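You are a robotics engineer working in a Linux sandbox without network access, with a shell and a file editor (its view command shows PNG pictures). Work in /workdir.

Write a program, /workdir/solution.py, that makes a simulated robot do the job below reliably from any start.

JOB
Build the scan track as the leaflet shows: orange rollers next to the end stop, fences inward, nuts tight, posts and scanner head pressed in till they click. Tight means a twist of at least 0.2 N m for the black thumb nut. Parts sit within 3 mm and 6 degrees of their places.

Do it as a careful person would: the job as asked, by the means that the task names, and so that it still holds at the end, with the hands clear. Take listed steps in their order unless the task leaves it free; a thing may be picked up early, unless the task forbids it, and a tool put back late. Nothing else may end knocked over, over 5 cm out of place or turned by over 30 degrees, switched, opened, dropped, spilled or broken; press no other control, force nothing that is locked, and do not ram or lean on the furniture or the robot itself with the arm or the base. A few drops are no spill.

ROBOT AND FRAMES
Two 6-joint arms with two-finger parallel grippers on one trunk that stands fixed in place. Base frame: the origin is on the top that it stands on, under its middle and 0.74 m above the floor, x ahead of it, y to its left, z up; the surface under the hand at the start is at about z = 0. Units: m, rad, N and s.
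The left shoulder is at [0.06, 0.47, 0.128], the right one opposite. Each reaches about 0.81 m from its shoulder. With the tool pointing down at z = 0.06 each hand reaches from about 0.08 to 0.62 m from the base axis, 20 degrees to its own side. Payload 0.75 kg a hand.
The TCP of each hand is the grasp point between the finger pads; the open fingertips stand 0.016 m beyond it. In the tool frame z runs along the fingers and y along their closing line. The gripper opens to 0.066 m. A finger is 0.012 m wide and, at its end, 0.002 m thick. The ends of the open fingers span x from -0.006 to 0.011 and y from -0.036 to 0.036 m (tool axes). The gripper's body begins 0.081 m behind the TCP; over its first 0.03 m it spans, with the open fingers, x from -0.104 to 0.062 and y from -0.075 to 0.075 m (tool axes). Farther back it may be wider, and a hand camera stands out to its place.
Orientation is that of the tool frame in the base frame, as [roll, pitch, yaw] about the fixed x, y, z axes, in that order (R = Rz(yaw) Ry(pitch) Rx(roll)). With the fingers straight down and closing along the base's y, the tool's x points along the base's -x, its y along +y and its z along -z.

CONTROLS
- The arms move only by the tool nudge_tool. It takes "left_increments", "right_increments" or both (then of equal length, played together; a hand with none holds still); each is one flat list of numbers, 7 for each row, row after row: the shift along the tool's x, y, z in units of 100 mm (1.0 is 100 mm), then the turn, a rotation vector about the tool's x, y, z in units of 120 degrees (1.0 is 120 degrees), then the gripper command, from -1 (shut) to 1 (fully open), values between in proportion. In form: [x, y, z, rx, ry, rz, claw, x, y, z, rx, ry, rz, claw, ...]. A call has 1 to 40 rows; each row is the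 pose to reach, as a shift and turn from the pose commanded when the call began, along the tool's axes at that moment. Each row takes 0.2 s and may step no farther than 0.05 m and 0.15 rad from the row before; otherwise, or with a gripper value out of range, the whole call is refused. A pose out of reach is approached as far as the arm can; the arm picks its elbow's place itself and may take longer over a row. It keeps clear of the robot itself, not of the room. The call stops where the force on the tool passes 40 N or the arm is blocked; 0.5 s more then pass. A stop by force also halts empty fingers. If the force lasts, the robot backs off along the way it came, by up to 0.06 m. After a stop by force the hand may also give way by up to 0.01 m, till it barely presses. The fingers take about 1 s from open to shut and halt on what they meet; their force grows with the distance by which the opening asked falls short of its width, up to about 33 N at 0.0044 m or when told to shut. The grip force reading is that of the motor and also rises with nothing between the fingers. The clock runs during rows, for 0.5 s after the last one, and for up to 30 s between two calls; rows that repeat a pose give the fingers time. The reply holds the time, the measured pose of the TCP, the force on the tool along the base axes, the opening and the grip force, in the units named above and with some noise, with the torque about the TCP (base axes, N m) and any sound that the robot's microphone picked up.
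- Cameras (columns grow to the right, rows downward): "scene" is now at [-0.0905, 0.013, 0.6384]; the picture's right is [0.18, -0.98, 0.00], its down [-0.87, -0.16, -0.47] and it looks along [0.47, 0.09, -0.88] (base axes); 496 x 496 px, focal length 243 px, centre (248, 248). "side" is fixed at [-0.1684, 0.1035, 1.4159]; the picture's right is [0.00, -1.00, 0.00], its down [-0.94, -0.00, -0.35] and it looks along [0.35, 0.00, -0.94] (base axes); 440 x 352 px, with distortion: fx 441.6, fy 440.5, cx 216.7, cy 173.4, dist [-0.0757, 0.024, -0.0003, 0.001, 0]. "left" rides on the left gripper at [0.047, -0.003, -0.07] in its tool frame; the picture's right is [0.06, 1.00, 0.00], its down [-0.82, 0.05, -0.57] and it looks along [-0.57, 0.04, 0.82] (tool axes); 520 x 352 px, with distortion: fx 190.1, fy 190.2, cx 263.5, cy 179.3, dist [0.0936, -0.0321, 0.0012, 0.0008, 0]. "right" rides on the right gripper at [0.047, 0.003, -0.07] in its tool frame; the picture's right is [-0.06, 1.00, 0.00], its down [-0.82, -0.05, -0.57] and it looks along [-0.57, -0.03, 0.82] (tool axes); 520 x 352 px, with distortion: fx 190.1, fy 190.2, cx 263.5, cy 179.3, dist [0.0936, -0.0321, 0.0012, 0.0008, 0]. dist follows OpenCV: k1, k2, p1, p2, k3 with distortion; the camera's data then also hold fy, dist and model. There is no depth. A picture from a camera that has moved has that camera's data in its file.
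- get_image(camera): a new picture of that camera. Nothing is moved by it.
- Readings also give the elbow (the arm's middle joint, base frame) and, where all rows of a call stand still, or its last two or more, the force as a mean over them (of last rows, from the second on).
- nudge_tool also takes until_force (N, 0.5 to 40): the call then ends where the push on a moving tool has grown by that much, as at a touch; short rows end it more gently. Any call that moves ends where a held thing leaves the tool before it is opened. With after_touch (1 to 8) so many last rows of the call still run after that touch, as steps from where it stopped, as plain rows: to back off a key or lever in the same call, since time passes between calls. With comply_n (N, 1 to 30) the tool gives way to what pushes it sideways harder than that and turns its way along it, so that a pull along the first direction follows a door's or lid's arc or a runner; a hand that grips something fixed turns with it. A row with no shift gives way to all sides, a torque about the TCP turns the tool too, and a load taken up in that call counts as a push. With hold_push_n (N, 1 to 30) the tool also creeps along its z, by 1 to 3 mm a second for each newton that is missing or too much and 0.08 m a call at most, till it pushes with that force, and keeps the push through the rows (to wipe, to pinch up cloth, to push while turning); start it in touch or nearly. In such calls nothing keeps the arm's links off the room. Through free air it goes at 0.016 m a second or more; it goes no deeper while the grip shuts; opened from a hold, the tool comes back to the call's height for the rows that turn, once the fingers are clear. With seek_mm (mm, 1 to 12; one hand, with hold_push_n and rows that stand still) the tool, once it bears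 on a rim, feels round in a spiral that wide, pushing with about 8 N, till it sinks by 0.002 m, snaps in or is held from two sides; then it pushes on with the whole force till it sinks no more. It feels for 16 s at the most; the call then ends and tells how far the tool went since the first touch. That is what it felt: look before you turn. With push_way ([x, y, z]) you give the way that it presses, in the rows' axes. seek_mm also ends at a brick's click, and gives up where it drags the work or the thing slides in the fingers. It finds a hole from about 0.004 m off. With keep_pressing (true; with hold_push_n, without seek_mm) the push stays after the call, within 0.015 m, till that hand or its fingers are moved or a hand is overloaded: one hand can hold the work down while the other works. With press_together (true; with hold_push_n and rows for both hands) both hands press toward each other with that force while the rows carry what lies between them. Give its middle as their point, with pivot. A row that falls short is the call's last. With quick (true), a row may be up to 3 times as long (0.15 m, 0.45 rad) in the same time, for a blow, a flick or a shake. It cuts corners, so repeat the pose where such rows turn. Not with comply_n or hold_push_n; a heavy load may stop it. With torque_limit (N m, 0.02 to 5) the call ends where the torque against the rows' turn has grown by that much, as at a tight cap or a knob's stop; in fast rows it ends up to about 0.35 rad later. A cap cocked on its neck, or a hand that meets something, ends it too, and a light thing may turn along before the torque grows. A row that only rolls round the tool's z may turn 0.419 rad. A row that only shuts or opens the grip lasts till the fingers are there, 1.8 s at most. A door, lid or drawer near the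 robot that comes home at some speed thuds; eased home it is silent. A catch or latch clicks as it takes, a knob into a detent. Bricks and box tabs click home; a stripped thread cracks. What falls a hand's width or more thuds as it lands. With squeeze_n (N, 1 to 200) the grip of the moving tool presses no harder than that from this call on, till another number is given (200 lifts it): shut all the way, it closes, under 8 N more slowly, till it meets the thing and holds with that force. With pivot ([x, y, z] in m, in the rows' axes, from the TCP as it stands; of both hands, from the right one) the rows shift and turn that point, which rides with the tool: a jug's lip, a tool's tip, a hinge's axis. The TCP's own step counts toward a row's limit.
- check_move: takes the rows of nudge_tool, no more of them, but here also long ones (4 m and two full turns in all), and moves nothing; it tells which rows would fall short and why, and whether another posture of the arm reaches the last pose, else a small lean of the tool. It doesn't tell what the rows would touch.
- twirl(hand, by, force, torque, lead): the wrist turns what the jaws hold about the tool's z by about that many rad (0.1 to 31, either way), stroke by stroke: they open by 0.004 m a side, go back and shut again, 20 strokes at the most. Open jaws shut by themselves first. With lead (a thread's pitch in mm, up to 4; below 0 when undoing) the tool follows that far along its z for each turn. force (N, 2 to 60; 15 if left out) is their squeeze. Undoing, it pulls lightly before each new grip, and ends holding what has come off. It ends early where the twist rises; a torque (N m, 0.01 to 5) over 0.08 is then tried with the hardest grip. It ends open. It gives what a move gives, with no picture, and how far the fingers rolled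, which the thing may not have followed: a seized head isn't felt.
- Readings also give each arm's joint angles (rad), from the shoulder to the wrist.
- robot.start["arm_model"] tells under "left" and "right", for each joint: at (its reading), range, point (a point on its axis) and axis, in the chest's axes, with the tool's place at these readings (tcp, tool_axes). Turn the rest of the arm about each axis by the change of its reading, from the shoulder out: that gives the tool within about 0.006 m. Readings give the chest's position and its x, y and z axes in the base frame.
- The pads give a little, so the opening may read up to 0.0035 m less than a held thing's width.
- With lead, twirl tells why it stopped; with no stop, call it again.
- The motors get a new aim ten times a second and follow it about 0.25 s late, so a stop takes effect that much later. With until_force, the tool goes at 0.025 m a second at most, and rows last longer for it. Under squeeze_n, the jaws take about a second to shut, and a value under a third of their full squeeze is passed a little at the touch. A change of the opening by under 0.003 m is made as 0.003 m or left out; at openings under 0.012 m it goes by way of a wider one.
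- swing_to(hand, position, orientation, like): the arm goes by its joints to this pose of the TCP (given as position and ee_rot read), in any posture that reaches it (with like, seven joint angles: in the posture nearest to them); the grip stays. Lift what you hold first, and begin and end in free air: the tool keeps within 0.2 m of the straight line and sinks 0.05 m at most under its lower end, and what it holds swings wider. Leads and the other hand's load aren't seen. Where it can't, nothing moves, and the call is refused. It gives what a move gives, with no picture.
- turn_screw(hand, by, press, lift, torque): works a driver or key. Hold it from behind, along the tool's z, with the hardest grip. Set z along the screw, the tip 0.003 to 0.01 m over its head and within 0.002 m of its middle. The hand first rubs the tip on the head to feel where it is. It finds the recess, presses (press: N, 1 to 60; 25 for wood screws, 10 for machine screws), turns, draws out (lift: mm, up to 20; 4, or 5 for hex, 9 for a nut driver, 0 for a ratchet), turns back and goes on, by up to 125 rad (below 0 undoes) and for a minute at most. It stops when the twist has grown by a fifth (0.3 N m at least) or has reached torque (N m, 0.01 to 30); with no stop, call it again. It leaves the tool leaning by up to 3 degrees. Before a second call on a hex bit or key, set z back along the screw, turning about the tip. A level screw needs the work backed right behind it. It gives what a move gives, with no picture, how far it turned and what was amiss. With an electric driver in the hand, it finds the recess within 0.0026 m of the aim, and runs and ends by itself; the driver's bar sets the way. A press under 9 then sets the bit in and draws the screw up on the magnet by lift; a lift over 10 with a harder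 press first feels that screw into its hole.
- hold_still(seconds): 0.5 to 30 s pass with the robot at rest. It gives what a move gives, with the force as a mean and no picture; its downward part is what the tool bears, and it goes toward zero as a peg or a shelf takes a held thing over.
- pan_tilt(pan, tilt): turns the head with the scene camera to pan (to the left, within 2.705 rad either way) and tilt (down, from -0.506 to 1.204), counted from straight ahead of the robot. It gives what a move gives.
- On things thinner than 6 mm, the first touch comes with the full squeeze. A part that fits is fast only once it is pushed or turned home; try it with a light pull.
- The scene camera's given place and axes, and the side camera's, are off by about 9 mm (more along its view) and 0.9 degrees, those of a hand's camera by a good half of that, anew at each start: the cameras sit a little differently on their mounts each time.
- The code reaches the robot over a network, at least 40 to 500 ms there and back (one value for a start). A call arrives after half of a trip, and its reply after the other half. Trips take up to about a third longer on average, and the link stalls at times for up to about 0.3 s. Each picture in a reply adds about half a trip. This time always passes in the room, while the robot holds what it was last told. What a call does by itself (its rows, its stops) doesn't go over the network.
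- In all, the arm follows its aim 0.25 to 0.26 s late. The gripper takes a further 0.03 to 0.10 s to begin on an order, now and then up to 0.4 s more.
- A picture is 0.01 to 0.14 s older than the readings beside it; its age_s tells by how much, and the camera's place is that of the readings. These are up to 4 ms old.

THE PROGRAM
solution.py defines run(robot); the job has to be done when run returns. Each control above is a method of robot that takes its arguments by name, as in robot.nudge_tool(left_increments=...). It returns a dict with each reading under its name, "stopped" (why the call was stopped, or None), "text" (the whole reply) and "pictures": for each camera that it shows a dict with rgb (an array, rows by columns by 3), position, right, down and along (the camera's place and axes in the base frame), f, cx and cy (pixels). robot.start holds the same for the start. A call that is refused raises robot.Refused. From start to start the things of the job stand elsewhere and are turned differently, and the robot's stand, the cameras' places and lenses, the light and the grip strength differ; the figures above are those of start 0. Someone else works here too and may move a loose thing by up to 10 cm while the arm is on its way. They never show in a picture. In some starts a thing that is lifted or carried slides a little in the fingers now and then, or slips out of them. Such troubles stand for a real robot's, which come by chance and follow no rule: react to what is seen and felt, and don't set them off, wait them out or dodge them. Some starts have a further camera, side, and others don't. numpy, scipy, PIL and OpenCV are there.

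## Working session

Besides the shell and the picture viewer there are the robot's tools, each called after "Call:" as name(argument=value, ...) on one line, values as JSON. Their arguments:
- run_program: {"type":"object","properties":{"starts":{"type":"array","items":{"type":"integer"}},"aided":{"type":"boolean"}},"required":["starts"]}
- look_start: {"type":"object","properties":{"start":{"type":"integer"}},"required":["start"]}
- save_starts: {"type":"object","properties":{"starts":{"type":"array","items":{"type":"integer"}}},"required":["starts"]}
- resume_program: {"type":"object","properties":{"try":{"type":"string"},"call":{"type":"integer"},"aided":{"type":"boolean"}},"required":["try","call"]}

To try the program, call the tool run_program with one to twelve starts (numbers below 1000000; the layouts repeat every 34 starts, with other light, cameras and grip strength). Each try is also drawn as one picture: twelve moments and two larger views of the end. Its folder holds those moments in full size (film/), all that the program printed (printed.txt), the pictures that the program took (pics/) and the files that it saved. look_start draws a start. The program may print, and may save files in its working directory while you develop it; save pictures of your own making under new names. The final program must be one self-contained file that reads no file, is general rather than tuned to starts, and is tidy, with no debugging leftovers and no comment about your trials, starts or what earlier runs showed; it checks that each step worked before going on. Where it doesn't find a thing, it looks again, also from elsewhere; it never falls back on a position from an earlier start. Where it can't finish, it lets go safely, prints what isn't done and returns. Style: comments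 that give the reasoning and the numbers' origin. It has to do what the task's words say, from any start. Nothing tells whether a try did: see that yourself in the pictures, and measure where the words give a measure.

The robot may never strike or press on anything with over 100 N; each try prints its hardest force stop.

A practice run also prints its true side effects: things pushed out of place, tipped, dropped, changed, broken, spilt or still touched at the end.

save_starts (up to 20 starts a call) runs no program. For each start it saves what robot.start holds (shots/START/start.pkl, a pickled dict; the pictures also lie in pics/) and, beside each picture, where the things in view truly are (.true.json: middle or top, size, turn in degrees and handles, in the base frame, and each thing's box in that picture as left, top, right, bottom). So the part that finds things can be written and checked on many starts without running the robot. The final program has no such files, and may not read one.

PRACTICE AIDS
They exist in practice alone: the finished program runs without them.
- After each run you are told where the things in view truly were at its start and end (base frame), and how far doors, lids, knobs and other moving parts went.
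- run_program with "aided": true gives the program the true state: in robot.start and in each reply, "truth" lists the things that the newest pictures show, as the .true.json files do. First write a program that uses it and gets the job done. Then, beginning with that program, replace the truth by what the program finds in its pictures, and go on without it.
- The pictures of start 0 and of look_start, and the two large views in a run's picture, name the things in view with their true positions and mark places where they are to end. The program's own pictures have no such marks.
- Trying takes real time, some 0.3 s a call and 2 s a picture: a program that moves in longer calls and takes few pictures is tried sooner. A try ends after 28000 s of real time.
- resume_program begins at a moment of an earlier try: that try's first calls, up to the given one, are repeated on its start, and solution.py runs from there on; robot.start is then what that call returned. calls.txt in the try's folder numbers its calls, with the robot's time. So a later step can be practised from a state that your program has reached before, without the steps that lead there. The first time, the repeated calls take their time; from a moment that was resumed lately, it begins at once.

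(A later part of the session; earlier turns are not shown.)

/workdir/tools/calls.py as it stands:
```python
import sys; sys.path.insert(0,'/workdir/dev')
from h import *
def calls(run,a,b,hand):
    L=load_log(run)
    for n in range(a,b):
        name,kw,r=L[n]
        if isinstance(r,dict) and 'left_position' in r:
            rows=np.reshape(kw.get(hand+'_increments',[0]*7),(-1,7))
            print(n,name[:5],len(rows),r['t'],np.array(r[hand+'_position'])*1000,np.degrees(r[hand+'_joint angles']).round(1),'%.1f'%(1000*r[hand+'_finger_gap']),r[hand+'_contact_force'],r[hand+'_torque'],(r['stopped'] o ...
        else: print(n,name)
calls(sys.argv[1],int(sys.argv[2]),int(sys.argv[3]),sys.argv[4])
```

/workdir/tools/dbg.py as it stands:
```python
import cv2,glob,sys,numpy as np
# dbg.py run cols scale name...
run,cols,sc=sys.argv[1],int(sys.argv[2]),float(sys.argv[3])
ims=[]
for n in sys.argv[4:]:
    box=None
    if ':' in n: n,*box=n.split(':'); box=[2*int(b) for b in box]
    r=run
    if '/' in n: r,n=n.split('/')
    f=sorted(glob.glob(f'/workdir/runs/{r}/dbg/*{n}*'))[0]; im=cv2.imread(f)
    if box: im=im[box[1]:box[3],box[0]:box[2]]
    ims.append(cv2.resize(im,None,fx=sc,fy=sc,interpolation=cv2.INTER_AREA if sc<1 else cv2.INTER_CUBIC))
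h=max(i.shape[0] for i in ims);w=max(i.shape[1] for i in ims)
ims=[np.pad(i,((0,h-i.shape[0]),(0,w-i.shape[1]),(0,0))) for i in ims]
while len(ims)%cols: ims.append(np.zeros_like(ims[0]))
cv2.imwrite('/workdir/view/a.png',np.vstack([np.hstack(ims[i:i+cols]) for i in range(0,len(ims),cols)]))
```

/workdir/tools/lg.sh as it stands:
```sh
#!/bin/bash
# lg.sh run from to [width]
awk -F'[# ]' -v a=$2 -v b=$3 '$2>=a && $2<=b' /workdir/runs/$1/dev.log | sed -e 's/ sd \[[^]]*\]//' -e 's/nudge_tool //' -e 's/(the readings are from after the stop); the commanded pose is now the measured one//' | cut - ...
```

```bash
cd /workdir && python3 tools/calls.py 024_start110 500 507 left | cut -c1-190 | cut -d' ' -f1-3,5- ; python3 tools/calls.py 024_start126 455 471 left | cut -c1-190| cut -d' ' -f1-3,5-; python3 tools/calls.py 024_start132 380 384 left | cut -c1-190| cut -d' ' -f1-3,5-;  tools/lg.sh 024_start126 467 500 130 | grep -v "fit frame\|CHECK\|pick 24\|pick 10" | sed 's/ moved.*score/ score/' | head -8; tools/lg.sh 024_start132 381 410 130 | grep -v "fit frame\|CHECK\|pick 24\|pick 10" | sed 's/ moved.*score/ score/' | head -8; python3 tools/dbg.py 024_start110 3 0.9 0499_nut:150:90:380:300 024_start126/0452_nut:150:90:380:300 024_start126/0463_nut:150:90:380:300 024_start132/0366_nut:150:90:380:300 024_start132/0378_nut:150:90:380:300
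```

```text
500 nudge 3 [167.3  96.2  85.5] [ 74.8  11.5   0.  103.2  -1.7  65.9 112.4] 24.0 [0.6, 0.3, -0.2] [-0.03, -0.01, -0.02]  last [ 3.12  3.53 19.26] [-0.75 -0.63  0.07]
501 nudge 2 [167.1  93.6  80.5] [ 75.   12.5   0.  102.8  -2.   65.6 112.4] 24.0 [-1.2, 3.3, 0.9] [0.01, 0.04, 0.04]  last [ 3.05 -7.09  0.79] [0.64 0.13 0.79]
502 nudge 2 [168.   92.5  80.3] [ 75.   12.6   0.  102.6  -2.1  65.5 112.2] 24.0 [-1.1, 2.6, 0.2] [0.03, 0.02, -0.01]  last [-3.9  -1.98  0.25] [-0.1  -0.06 -0.61]
503 nudge 2 [168.3  93.4  75.5] [ 74.9  13.2   0.  102.8  -2.   65.3 112.6] 0.0 [0.1, 0.7, -0.5] [-0.03, -0.07, 0.01] nd): the held thing left the tool; the comman last [-1.78  6.05  
504 nudge 2 [168.2  93.5  78.8] [ 74.9  12.7   0.  102.8  -2.   65.4 112.6] 0.0 [0.6, 0.4, -1.3] [0.02, 0.02, -0.01]  last [  0.64  -3.53 -10.66] [ 1.45  0.6  -0.05]
505 nudge 2 [168.3  92.9  79.7] [ 74.9  12.6   0.  102.7  -2.   65.4 112.6] 12.0 [0.8, -0.6, -1.4] [0.02, 0.04, 0.0]  last [-0. -0.  0.] [ 0.  0. -0.]
506 nudge 4 [169.2  90.2 121.2] [ 74.9   9.3   0.   99.   -1.9  70.9 112.6] 12.0 [0.3, -0.4, -3.0] [-0.03, 0.0, 0.05]  last [ -0.53  -2.65 -43.77] [ 1.78  0.65 -0.22]
455 nudge 2 [280.3 290.6  78. ] [ 41.3  -5.2   0.  126.2  -3.5  60.5 129. ] 23.1 [0.3, -0.7, 0.8] [0.04, -0.05, -0.08]  last [ 0.32 -0.07  4.09] [-0.08 -0.1  -0.08]
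456 nudge 2 [280.3 290.5  77.5] [ 41.5  -5.1   0.  126.3  -3.7  60.4 128.7] 23.1 [-1.9, 2.7, 12.4] [0.11, 0.13, 0.02]  last [0.22 0.05 4.  ] [-0.01  0.02  0.84]
457 nudge 3 [281.3 289.6  77.5] [ 41.4  -5.1   0.  126.3  -3.7  59.9 128.3] 23.1 [-0.9, 2.0, 6.1] [0.05, 0.11, -0.04]  last [ 1.66 -3.3  -5.07] [0.91 0.53 0.01]
458 nudge 14 [281.2 287.9  77.3] [  41.8   -5.1    0.   126.3   -3.8   59.6 -160. ] 23.1 [0.7, -0.4, 3.3] [0.04, 0.04, 0.04]  last [0. 0. 0.] [  0.     0.   288.93]
459 nudge 2 [282.6 286.3  85. ] [  41.8   -6.1    0.   125.7   -3.8   60.3 -160.2] 23.1 [1.8, -1.2, -1.3] [0.0, 0.06, 0.04]  last [  5.13   0.75 -13.6 ] [-0.56  1.82 -0.34]
460 nudge 2 [282.4 288.1  88.3] [  41.8   -6.2    0.   125.1   -4.1   61.8 -159.3] 23.1 [0.6, 0.2, -2.0] [-0.09, 0.0, -0.02]  last [-0.23 -0.95 -3.69] [ 0.39 -0.57 -0.75]
461 nudge 14 [282.7 287.6  89.3] [ 41.7  -6.2   0.  125.   -3.8  62.  128.7] 23.1 [0.9, -0.4, -2.0] [0.0, 0.06, -0.02]  last [0. 0. 0.] [   0.      0.   -288.24]
462 nudge 3 [282.6 288.1 105.4] [ 41.7  -8.2   0.  123.7  -3.8  64.5 128.8] 23.1 [0.5, -0.5, -2.7] [-0.04, -0.03, 0.03]  last [ -0.23  -1.8  -17.91] [ 0.67  0.43 -0.18]
463 get_image
464 nudge 3 [278.4 286.8  85.6] [ 42.7  -5.4   0.  124.9  -4.3  62.7 130.7] 23.1 [0.1, -0.1, 0.9] [-0.06, 0.0, -0.02]  last [ 0.43 10.21 27.23] [-2.61 -2.44 -0.51]
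465 nudge 2 [280.3 287.1  81.7] [ 42.2  -4.8   0.  125.   -4.1  61.9 130.3] 23.1 [-0.1, -0.7, 1.5] [0.03, 0.01, -0.03]  last [-1.46 -1.67  4.67] [-0.14  0.17  0.23]
466 nudge 2 [280.2 287.2  81.5] [ 42.2  -4.8   0.  125.1  -4.1  61.8 130.3] 23.1 [0.0, -0.2, 0.5] [0.03, 0.02, -0.02]  last [1.55 1.7  0.03] [ 0.11 -0.13 -0.06]
467 nudge 2 [278.9 282.7  78.5] [ 43.1  -4.7   0.  125.6  -4.3  60.4 130.9] 19.6 [3.0, -4.0, 3.1] [0.04, 0.01, -0.07]  last [0.43 0.94 4.49] [-0.01 -0.15  0.15]
468 nudge 2 [278.8 281.1  78.8] [ 43.3  -4.8   0.  125.6  -4.2  60.1 130.9] 18.2 [2.1, -4.2, -1.3] [-0.02, -0.03, -0.05]  last [ 4.93 -3.23 -7.59] [1.54 1.3  0.17]
469 nudge 2 [278.9 282.5  79. ] [ 43.3  -4.8   0.  125.6  -4.6  60.4 131. ] 30.1 [2.5, -0.7, -0.6] [-0.04, 0.0, -0.05]  last [ 0. -0.  0.] [-0.  0. -0.]
470 nudge 4 [277.4 280.9 112.7] [ 43.9  -8.2   0.  122.1  -4.6  66.9 131. ] 30.1 [1.0, 0.5, -2.5] [-0.04, -0.02, -0.06]  last [  1.28  -1.98 -37.02] [1.12 0.49 0.25]
380 nudge 2 [419.6 172.3  80. ] [ 41.7  25.3   0.   83.2  -5.2  71.6 124.9] 22.8 [0.4, 0.9, 1.8] [-0.04, 0.05, -0.04]  last [4.18 3.14 4.21] [-0.13 -0.01  0.53]
381 nudge 2 [418.7 168.4  76.1] [ 41.9  25.3   0.   83.9  -4.7  70.  124.6] 18.2 [2.7, -5.1, 6.0] [0.03, 0.12, 0.04]  last [-4.19 -2.17  4.93] [-0.04  0.15 -0.04]
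382 nudge 2 [418.8 168.3  76.2] [ 41.9  25.3   0.   83.9  -4.6  70.  124.5] 18.1 [0.3, -1.2, -1.7] [0.01, -0.03, -0.02]  last [  6.6   -1.17 -10.65] [1.54 1.24 0.26]
383 nudge 2 [418.6 167.3  76.5] [ 41.9  25.3   0.   83.9  -4.4  69.8 124.5] 30.1 [2.0, -2.0, -0.2] [0.05, 0.0, 0.06]  last [0. 0. 0.] [0. 0. 0.]
#467 TROUBLE the nut has left the fingers
#473   fit nut (174.1 25.4 -0.9|yaw 150.0 tilt 0.1) score 0.00 [0. 0. 0.] col 0.00
#473   detect nut 2
#473   detect nut 2 (277.0 287.6 56.1|yaw 138.9 tilt 3.3) 0.57 col 0.34
#475   fit nut (276.7 289.4 55.5|yaw 138.9 tilt 2.4) score 0.65 [0.65 0.66 0.57] col 1.00
#475 PLAN nut left cost 4.4 final True (276.7 290.3 75.5|yaw 33.8 tilt 177.6) (277.5 288.6 71.3|yaw -122.7 tilt 180.0)
#477   fit nut (276.6 287.7 57.5|yaw 138.9 tilt 1.0) score 0.61 [0.69 0.61 0.59] col 0.27
#479   fit nut (277.0 288.0 57.9|yaw 138.9 tilt 0.6) score 0.62 [0.69 0.62 0.62] col 0.11
#381 TROUBLE the nut has left the fingers
#387   fit nut (148.7 -1.4 -0.2|yaw -150.0 tilt 0.1) score 0.00 [0. 0. 0.] col 0.00
#387   detect nut 2 (426.9 248.5 0.0|yaw -29.5 tilt 0.0) 0.26 col 0.65
#389   fit nut (423.9 237.3 0.8|yaw -29.5 tilt 0.0) score 0.13 [0.13 0.13 0.24] col 0.25
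#389   detect nut 2 (416.3 181.2 54.9|yaw -102.9 tilt 3.3) 0.53 col 0.94 (436.5 91.4 24.0|yaw 83.3 tilt 0.3) 0.21 col 0.88
#391   fit nut (416.2 179.5 55.6|yaw -102.9 tilt 2.2) score 0.55 [0.61 0.55 0.54] col 0.73
#391 PLAN nut left cost 4.5 final True (416.2 180.2 75.6|yaw 77.1 tilt 177.8) (415.8 181.1 71.2|yaw -121.8 tilt 180.0)
#393   fit nut (416.0 180.2 56.7|yaw -102.9 tilt 0.9) score 0.48 [0.59 0.48 0.55] col 0.61
```

View /workdir/view/a.png

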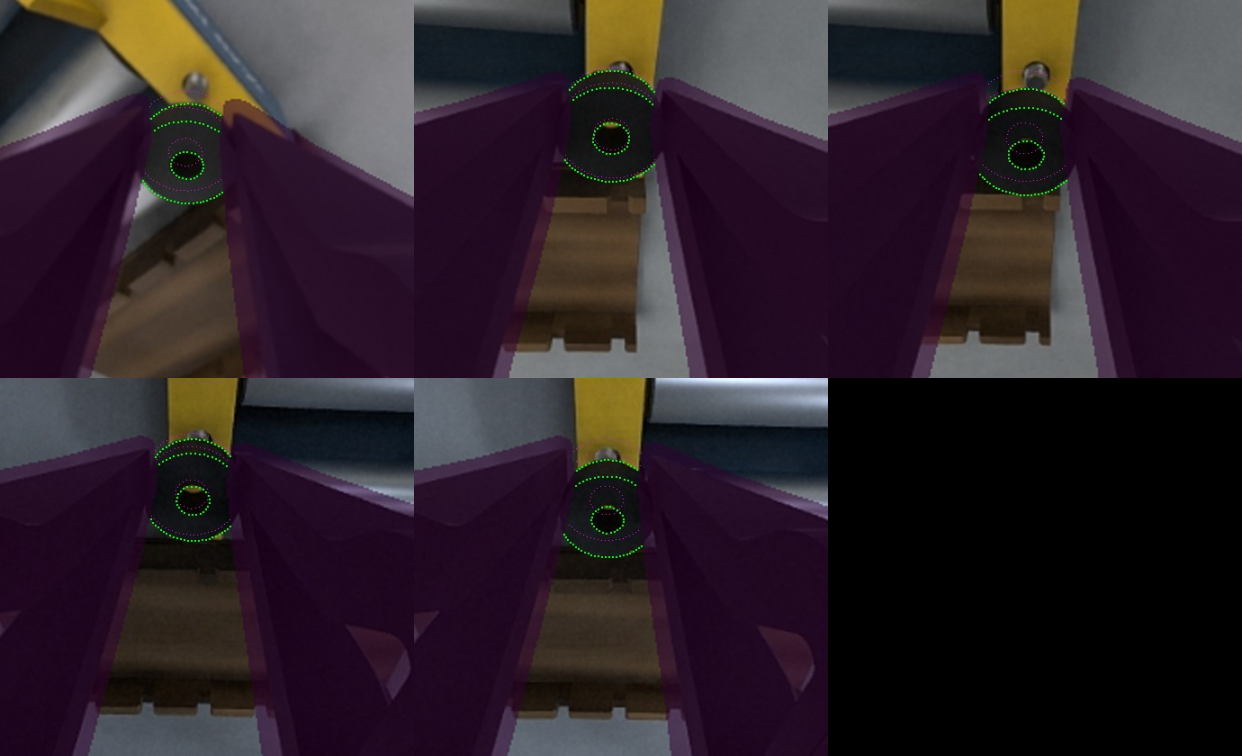

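```bash
cd /workdir && wc -l src/*.py
```

```text
   100 src/00_geometry.py
   240 src/10_arm.py
   371 src/20_vision.py
   290 src/30_kit.py
   253 src/40_bench.py
   158 src/45_plan.py
   217 src/50_survey.py
   406 src/60_job.py
   130 src/90_dev.py
  2165 total
```

```bash
cd /workdir && cat src/60_job.py
```

```text
# ----------------------------------------------------------------------------------- the job

HARDEST_PUSH = 34.0     # N; a push fit takes up to 25, and a call stops at 40
TIGHT = 0.36            # N m: the 0.2 asked for, 0.08 that a free nut reads, and as much again to spare
NUT_TRAVEL, NUT_PITCH = 8.4, 1.25       # from where a nut rests on its stud down to the rail; per turn
# Where a blocked part is tried next: on a sunflower spiral. Its chamfers catch it from about 2 mm off.
PECKS = [(0, 0)] + [0.85 * np.sqrt(k) * np.array([np.cos(2.4 * k), np.sin(2.4 * k)]) for k in range(17)]


def sits(part, place):
    """A part that is caught on an edge stands 10 mm or more too high there; pictures tell heights to 2 mm."""
    kind = part.kind
    misses = apply(part.pose, kind.probes) - apply(place.pose @ kind.alike, kind.probes)
    misses = misses[norm(misses).max(1).argmin()]
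    log('  misfit %.1f %.1f' % (norm(misses[:, :2]).max(), misses[:, Z].max()))
    return norm(misses[:, :2]).max() < 4.5 and misses[:, Z].max() < 5.5 + kind.proud


def height_left(part):
    """How far a part that stands in its seat still has to go down."""
    if part.kind is NUT:
        return max(NUT_TRAVEL - NUT_PITCH * part.rolled / (2 * np.pi), 0.5)
    return np.clip(part.pose[Z, 3] - part.seat.pose[Z, 3], 0, part.kind.proud + 1)


class Job:
    def __init__(self, robot):
        self.bench = Bench(robot)
        self.seats = []         # those still to fill, in the leaflet's order
        self.trying = None      # the part, the arm and the tool poses of the move under way

    # Looking

    def see(self, picture, part, near, wide, starts, slides=()):
        """Measure a part near its known pose, or if need be more widely around some starts; False if it does not show."""
        kind, others = part.kind, self.bench.others(part)
        fit = measure(picture, kind, part.pose, near, others)
        if fit.support.min() < 0.4:
            # A wide search always finds some edges, so what it finds has to be clearly better.
            other = max((measure(picture, kind, pose, wide, others, slides) for pose in starts), key=lambda each: each.worth)
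            if other.support.mean() > fit.support.mean() + 0.05 and other.score > kind.least_fit + 0.08:
                fit = other
        if fit.score < kind.least_fit:
            return False
        part.update(fit.pose)
        return True

    def see_carrier(self, picture, carrier):
        """Measuring what a part rests on, or is to, takes out what error the arm has in this posture."""
        if not carrier or carrier.kind is TRAY:     # the tray's notched walls are only roughly modelled
            return
        self.see_carrier(picture, carrier.carrier)
        deviations = STEADY if carrier.kind is FRAME else carrier.doubt
        fit = measure(picture, carrier.kind, carrier.pose, doubt(carrier.pose, *deviations), self.bench.others(carrier))
        if fit.score > carrier.kind.least_fit:
            carrier.update(fit.pose)
        elif fit.points > 80 and fit.support.mean() < 0.26 and not carrier.carrier:
            self.bench.lose(carrier)
            raise Trouble(f"the {carrier.kind.name} is not where it was")

    def see_lying(self, arm, part):
        picture = self.bench.picture(arm.hand)
        self.see_carrier(picture, part.carrier)
        before = part.pose
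        seen = self.see(picture, part, doubt(before, *part.doubt), doubt(before, *ASKEW), [before], part.kind.slides)
        if part.carrier and part.carrier.kind is TRAY:      # a roller tells best where the tray and the others are
            pose = part.pose
            part.carrier.update(shift(*(pose - before)[:2, 3]) @ part.carrier.pose)
            part.update(pose)
        if part.seat:       # then its carrier tells best where it is
            part.update(part.seat.pose @ shift(z=height_left(part)))
        elif not seen:
            self.bench.lose(part)
            raise Trouble(f"the {part.kind.name} is not where it was")

    def see_held(self, arm, part, carrier):
        """Measure a part in the fingers, which fix it well only along their closing line: it may slide and swivel."""
        if not arm.grips(part.kind.width):
            raise Trouble(f"the {part.kind.name} has left the fingers")
        picture = self.bench.picture(arm.hand)
        self.see_carrier(picture, carrier)
        axes = np.kron(np.eye(2), part.local[:3, :3].T)
        axes[:3, 3:] = part.local[:3, :3].T @ np.cross(part.local[:3, 3], np.eye(3))
        deviations = np.array([(2, 0.8, 2, 1, 3, 0.8), (7, 1.5, 7, 2.5, 12, 2.5)]) * np.repeat([1, DEG], 3)
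        near, wide = (axes @ np.diag(each ** 2) @ axes.T for each in deviations)
        slid, swivelled = raised(part.pose, [0, -12, -24]), arm.pose @ turn(Y, np.array([-30, -15, 15, 30]) * DEG) @ part.local
        return self.see(picture, part, near, wide, np.r_[slid, swivelled])

    # Picking and placing

    def reach_for(self, part, choose):
        """Bring the open fingers around a part by the move that choose() plans, looking at it twice on the way."""
        for _ in range(4):
            move = choose()
            if not move:
                if not part.seat:       # look for it anew
                    part.out_of_reach.append(part.pose)
                    self.bench.lose(part)
                raise Trouble(f"no hand can reach the {part.kind.name} as needed")
            log('PLAN', part.kind.name, move.arm.hand, 'cost %.1f' % move.cost, 'final', move.goal in self.seats, show(part.pose @ move.pick), move.goal and show(move.goal.pose @ move.drop))
            arm, planned = move.arm, part.pose @ move.pick
            self.trying = part, move.arm, [planned] + ([move.goal.pose @ move.drop] if move.goal else [])
            arm.opening = OPEN
            self.bench.travel(arm, arm.solve(planned @ shift(z=-STAND_OFF))[0])
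            self.see_lying(arm, part)
            change = step_between(planned, part.pose @ move.pick)
            if norm(change[:3]) > 12 or norm(change[3:]) > 6 * DEG:
                continue
            arm.settle(part.pose @ move.pick @ shift(z=-36), within=2.5, tries=2)
            self.see_lying(arm, part)
            if apart(planned, part.pose @ move.pick) > 15:
                arm.glide(arm.pose @ shift(z=-24))
                continue
            arm.opening = move.opening
            for back in (24, 10, 0):
                miss = arm.settle(part.pose @ move.pick @ shift(z=-back), within=1.5, tries=2)
                if norm(miss) > 3.5:
                    miss = arm.settle(part.pose @ move.pick @ shift(z=-back), within=2.5, tries=3)
                log('  pick', back, miss, arm.force)
                if arm.stopped or norm(miss) > 7:
                    raise Trouble(f"the fingers do not get around the {part.kind.name}")
            return move
        raise Trouble(f"the {part.kind.name} does not stay put")

    def pick(self, part, move):
        arm, kind = move.arm, part.kind
        arm.set_fingers(0)
        log('  closed', '%.1f' % arm.gap, arm.reply[arm.hand + '_finger_force'], show6(step_between(part.pose @ move.pick, arm.pose)), arm.force)
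        if not arm.grips(kind.width):
            raise Trouble(f"the fingers missed the {kind.name}")
        part.origin, part.handled = Part(kind, part.pose, part.carrier), True
        part.put(arm.pose @ invert(move.grasp), arm)
        if not arm.glide(raised(arm.pose, lift_from(kind, part.origin.carrier)), learn=False):
            raise Trouble(f"the {kind.name} could not be lifted: {arm.stopped}")
        log('  lifted', '%.1f' % arm.gap, arm.force)

    def lower(self, part, arm, tool, touch):
        """Lower a part in steps short enough to press only lightly on what it meets; gives how it lies from its goal."""
        probes = apply(part.local, part.kind.probes)
        for height in [touch + 9] + list(np.arange(touch + 4, -12, -4.0)):
            if height > touch:
                arm.settle(raised(tool, height), probes, within=1.0, tries=1 if height > touch + 4 else 3)
            else:
                arm.glide(raised(tool, height), learn=False)
            if not arm.grips(part.kind.width):
                raise Trouble(f"the {part.kind.name} has left the fingers")
            miss = ((arm.pose - tool) @ part.local)[:3, 3]
            log('  down %.1f' % height, miss, arm.force)
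            if arm.stopped or arm.force[Z] > CONTACT + 3 * (miss[Z] > 3) or (height <= touch and miss[Z] - height > 8):
                break
        return miss

    def insert(self, part, arm, goal):
        """Lower a held part into its goal, anew and a little aside while it is blocked. A nut only meets its stud."""
        kind, unseen = part.kind, 0
        touch = kind.first_touch if goal.carrier else 0
        for offset in PECKS:
            unseen += not self.see_held(arm, part, goal.carrier)
            if unseen > 2:
                raise Trouble(f"the {kind.name} is not seen in the fingers")
            tools = goal.pose @ kind.alike @ invert(part.local)
            tool = shift(*offset) @ tools[norm(step_between(arm.pose, tools)[:, 3:]).argmin()]
            miss = self.lower(part, arm, tool, touch)
            if self.clicked(part) or (not goal.carrier and miss[Z] < 6):
                return
            if goal.carrier and kind is NUT:
                if norm(miss[:2]) < 2 and miss[Z] < touch + 3 and self.start_thread(part, arm):
                    return
            elif miss[Z] < (touch + kind.proud) / 2:
                self.see_held(arm, part, goal.carrier)
                # What is pressed in sticks already, and lifting it again would take its carrier along.
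                if sits(part, goal) or (kind.pressed and part.pose[Z, 3] < goal.pose[Z, 3] + touch - 6):
                    return
            if not arm.glide(raised(arm.pose, max(touch + 12 - miss[Z], 5)), learn=False):
                raise Trouble(f"the {kind.name} could not be lifted again: {arm.stopped}")
            arm.fix_aim()
        raise Trouble(f"the {kind.name} does not go into its place")

    def withdraw(self, arm):
        arm.retreat(arm.pose @ shift(z=-30))
        arm.opening = OPEN
        arm.retreat(arm.pose @ shift(z=30 - STAND_OFF))

    def deliver(self, part, move):
        """Carry a held part to the move's goal and leave it there."""
        arm, goal, kind = move.arm, move.goal, part.kind
        self.bench.travel(arm, arm.solve(raised(goal.pose @ move.drop, lift_from(kind, goal.carrier)))[0])
        self.insert(part, arm, goal)
        arm.relax()
        arm.set_fingers(kind.width + kind.spare)
        part.put(goal.pose, goal.carrier)
        part.doubt = JUST_SEEN
        if goal in self.seats:
            part.update(raised(goal.pose, NUT_TRAVEL if kind is NUT else kind.proud))
            part.seat = goal if kind is NUT or self.clicked(part) else None     # the pull or the click has shown it
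        self.withdraw(arm)

    def fit(self, part, seat):
        """Bring a part to its seat, by way of another place if no one grasp will do."""
        for _ in range(3):
            move = self.reach_for(part, lambda: plan(self.bench, part, seat))
            self.pick(part, move)
            self.deliver(part, move)
            if not part.seat:
                self.see_lying(move.arm, part)
                part.seat = seat if move.goal is seat and sits(part, seat) else None
            if part.seat:
                log('RESULT', part.kind.name, show6(step_between(seat.pose, part.pose)))
                return
        raise Trouble(f"the {part.kind.name} does not sit in its seat")

    # Fastening

    def start_thread(self, part, arm):
        """Give the nut its first turn; True if a light pull then shows that the stud holds it."""
        first = arm.joints[5]
        arm.press(4 - arm.force[Z])
        arm.roll(free_roll(self.bench.obstacles(), arm, arm.joints)[1], torque_limit=0.25)
        part.rolled, start = arm.joints[5] - first, arm.pose
        log('  first turn %.2f' % part.rolled, arm.force, '%.2f' % arm.twist)
        for height in (3, 6, 9):
            arm.glide(raised(start, height), learn=False)
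            log('  pull', height, '%.1f' % (arm.pose[Z, 3] - start[Z, 3]), arm.force)
            if arm.pose[Z, 3] > start[Z, 3] + 3:
                arm.glide(raised(start, 10), learn=False)
                arm.roll(first)
                return False
            if arm.force[Z] < -CONTACT - 1:
                break
        return True

    def screw_down(self, part, arm, hold):
        """Turn a nut in long strokes till the twist rises, then in small steps till it is tight."""
        first, last = free_roll(self.bench.obstacles(), arm, arm.joints)
        for _ in range(int(60 / (last - first)) + 4):
            arm.fix_aim()
            arm.roll(first)
            joints = arm.solve(part.seat.pose @ shift(z=height_left(part)) @ hold)[0]
            tool = arm.tool(np.r_[joints[:5], first])
            miss = arm.settle(tool, within=1.2, tries=3)
            if norm(miss) > 3.5 and not arm.stopped:
                miss = arm.settle(tool, within=2.5, tries=3)
            if norm(miss) > 5 or arm.stopped:
                raise Trouble("the hand does not come to rest around a nut")
            arm.set_fingers(NUT.width)
            arm.set_fingers(0)
            log('  regrip', miss, '%.1f' % arm.gap, arm.force)
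            if not arm.grips(NUT.width):
                raise Trouble("the fingers missed a nut on its stud")
            # A stop takes effect a quarter of a second late, so near the rail the strokes slow down.
            # They then also leave the wrist room to tighten.
            end, step = (last, 0.41) if height_left(part) > 2.2 else (last - 0.15 * (last - first), 0.15)
            free = arm.roll(end, step, torque_limit=0.2)
            part.rolled += arm.joints[5] - first
            log('  stroke %.1f' % part.rolled, free, '%.2f' % arm.twist, '%.1f' % arm.gap, arm.force)
            if not free:
                arm.relax()     # after a stop the arm hangs on the nut
                # Before it has come most of the way, a nut that will not turn is not on the rail.
                if self.tighten(arm, last) and height_left(part) < 0.4 * NUT_TRAVEL:
                    return
            arm.set_fingers(NUT.width + NUT.spare)
        raise Trouble("a nut does not come tight")

    def tighten(self, arm, last):
        """On the rail, a nut takes 1.15 N m more for each rad, so a step adds 0.06. False if the fingers slip first."""
        twists, start = [0] * 5, arm.pose
        while len(twists) < 25 and arm.aim[5] < last + 0.1 and arm.roll(arm.aim[5] + 0.05):
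            twists.append(arm.twist)
            log('  tighten %.3f %.2f' % (arm.joints[5], arm.twist), '%.1f' % arm.gap, '%.1f' % apart(arm.pose, start))
            # The reading's noise is 0.025, so it takes two readings, or more of them a little lower.
            if np.mean(twists[-2:]) > TIGHT or np.mean(twists[-5:]) > TIGHT - 0.04:
                return True
            if not arm.grips(NUT.width) or apart(arm.pose, start) > 4:
                break
        return False

    def press_home(self, part, arm):
        """Push a part that stands in its seat, harder and harder, until it clicks."""
        start = arm.pose
        if part.kind.pressed.width:
            arm.set_fingers(0)
            if not arm.grips(part.kind.pressed.width):
                raise Trouble(f"the fingers missed the {part.kind.name}'s pin")
        arm.glide(raised(start, -3), learn=False)
        for _ in range(20):
            slid = arm.pose[:3, 3] - start[:3, 3]
            log('  press', slid, arm.force, '%.1f' % arm.gap)
            slipped = norm(slid[:2]) > 6 or slid[Z] < -13
            if self.clicked(part) or arm.force[Z] > HARDEST_PUSH or slipped or not arm.press(4, -0.6 * slid[:2]):
                break

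    def clicked(self, part):
        return bool(part.kind.pressed) and any(arm.clicks for arm in self.bench.arms)

    def fasten(self, part):
        move = self.reach_for(part, lambda: plan_fastening(self.bench, part))
        if part.kind is NUT:
            self.screw_down(part, move.arm, move.pick)
        else:
            self.press_home(part, move.arm)
        move.arm.relax()
        move.arm.set_fingers(move.opening)
        self.withdraw(move.arm)
        if part.kind.pressed and not self.clicked(part):
            raise Trouble(f"the {part.kind.name} did not click")

    # The whole, and what to do when a step fails

    def set_down(self, part, arm):
        spoilt = []
        while len(spoilt) < 3 and arm.grips(part.kind.width):
            arm.retreat(raised(arm.pose, 20))
            move = plan_set_down(self.bench, part, arm, spoilt)
            if not move:
                break
            log('SET DOWN', part.kind.name, 'cost %.1f' % move.cost, show(move.goal.pose))
            try:
                return self.deliver(part, move)
            except Trouble as trouble:
                log('TROUBLE setting down', trouble)
                spoilt.append(move.goal)
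                if part.carrier is not arm:
                    return

    def clear_hands(self):
        """After a trouble, leave both hands empty, open and clear of the work."""
        for arm in self.bench.arms:
            part = self.bench.held_by(arm)
            if part:
                self.set_down(part, arm)
            if part and part.carrier is arm:
                # With no place to be had, it is lowered onto whatever lies below, and then looked for.
                while arm.grips(part.kind.width) and arm.force[Z] < CONTACT + 3 and arm.pose[Z, 3] > FINGERTIP + 4:
                    if not arm.glide(raised(arm.pose, -5), learn=False):
                        break
                self.bench.lose(part)
            if arm.opening < OPEN:
                arm.relax()
                arm.set_fingers(max(arm.opening, arm.gap + 12))
                self.withdraw(arm)

    def attempt(self, action, *arguments):
        for count in itertools.count(1):
            try:
                self.clear_hands()
                return action(*arguments)
            except Trouble as trouble:
                log('TROUBLE', trouble)
                if count == 7:
                    raise
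                print(f"{trouble}; trying again")
            if self.trying:
                part, arm, tools = self.trying
                part.failures += [(arm, tool) for tool in tools]
            self.trying = None

    def fill(self, seat):
        search(self.bench)
        parts = self.bench.of_kind(seat.kind)
        part = next((part for part in parts if part.seat is seat), None)
        if not part:
            loose = [part for part in parts if not part.seat]
            moves = [plan(self.bench, part, seat) for part in loose]
            part = loose[np.argmin([move.cost if move else np.inf for move in moves])]
            self.fit(part, seat)
        if part.kind is NUT or (part.kind.pressed and not self.clicked(part)):
            self.fasten(part)
        part.put(seat.pose, seat.carrier)
        self.trying = None

    def prepare(self):
        calibrate(self.bench)
        search(self.bench)
        for kind, base, poses in STEPS:
            carrier = self.bench.of_kind(base)[0]
            seats = [Part(kind, carrier.pose @ pose, carrier) for pose in poses]
            # The seats far from the parts come first, while the hand can still lean in over the near ones.
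            self.seats += sorted(seats, key=lambda seat: -apart(seat.pose, self.bench.of_kind(kind)[0].pose))

    def build(self):
        while self.seats:
            checkpoint(self, self.seats[0].kind.name)
            for arm in self.bench.arms:
                arm.clicks = 0
            self.attempt(self.fill, self.seats[0])
            self.seats.pop(0)

    def stand_clear(self):
        for arm in self.bench.arms:
            self.bench.park(arm)


def run(robot):
    job = Job(robot)
    try:
        job.attempt(job.prepare)
        job.build()
        print("the scan track is built")
    except Trouble as trouble:
        print(f"stopped: {trouble}. Not done:", ", ".join(seat.kind.name for seat in job.seats) or "all steps")
    try:
        job.attempt(job.stand_clear)
    except Trouble as trouble:
        print(f"the hands are not clear: {trouble}")
```

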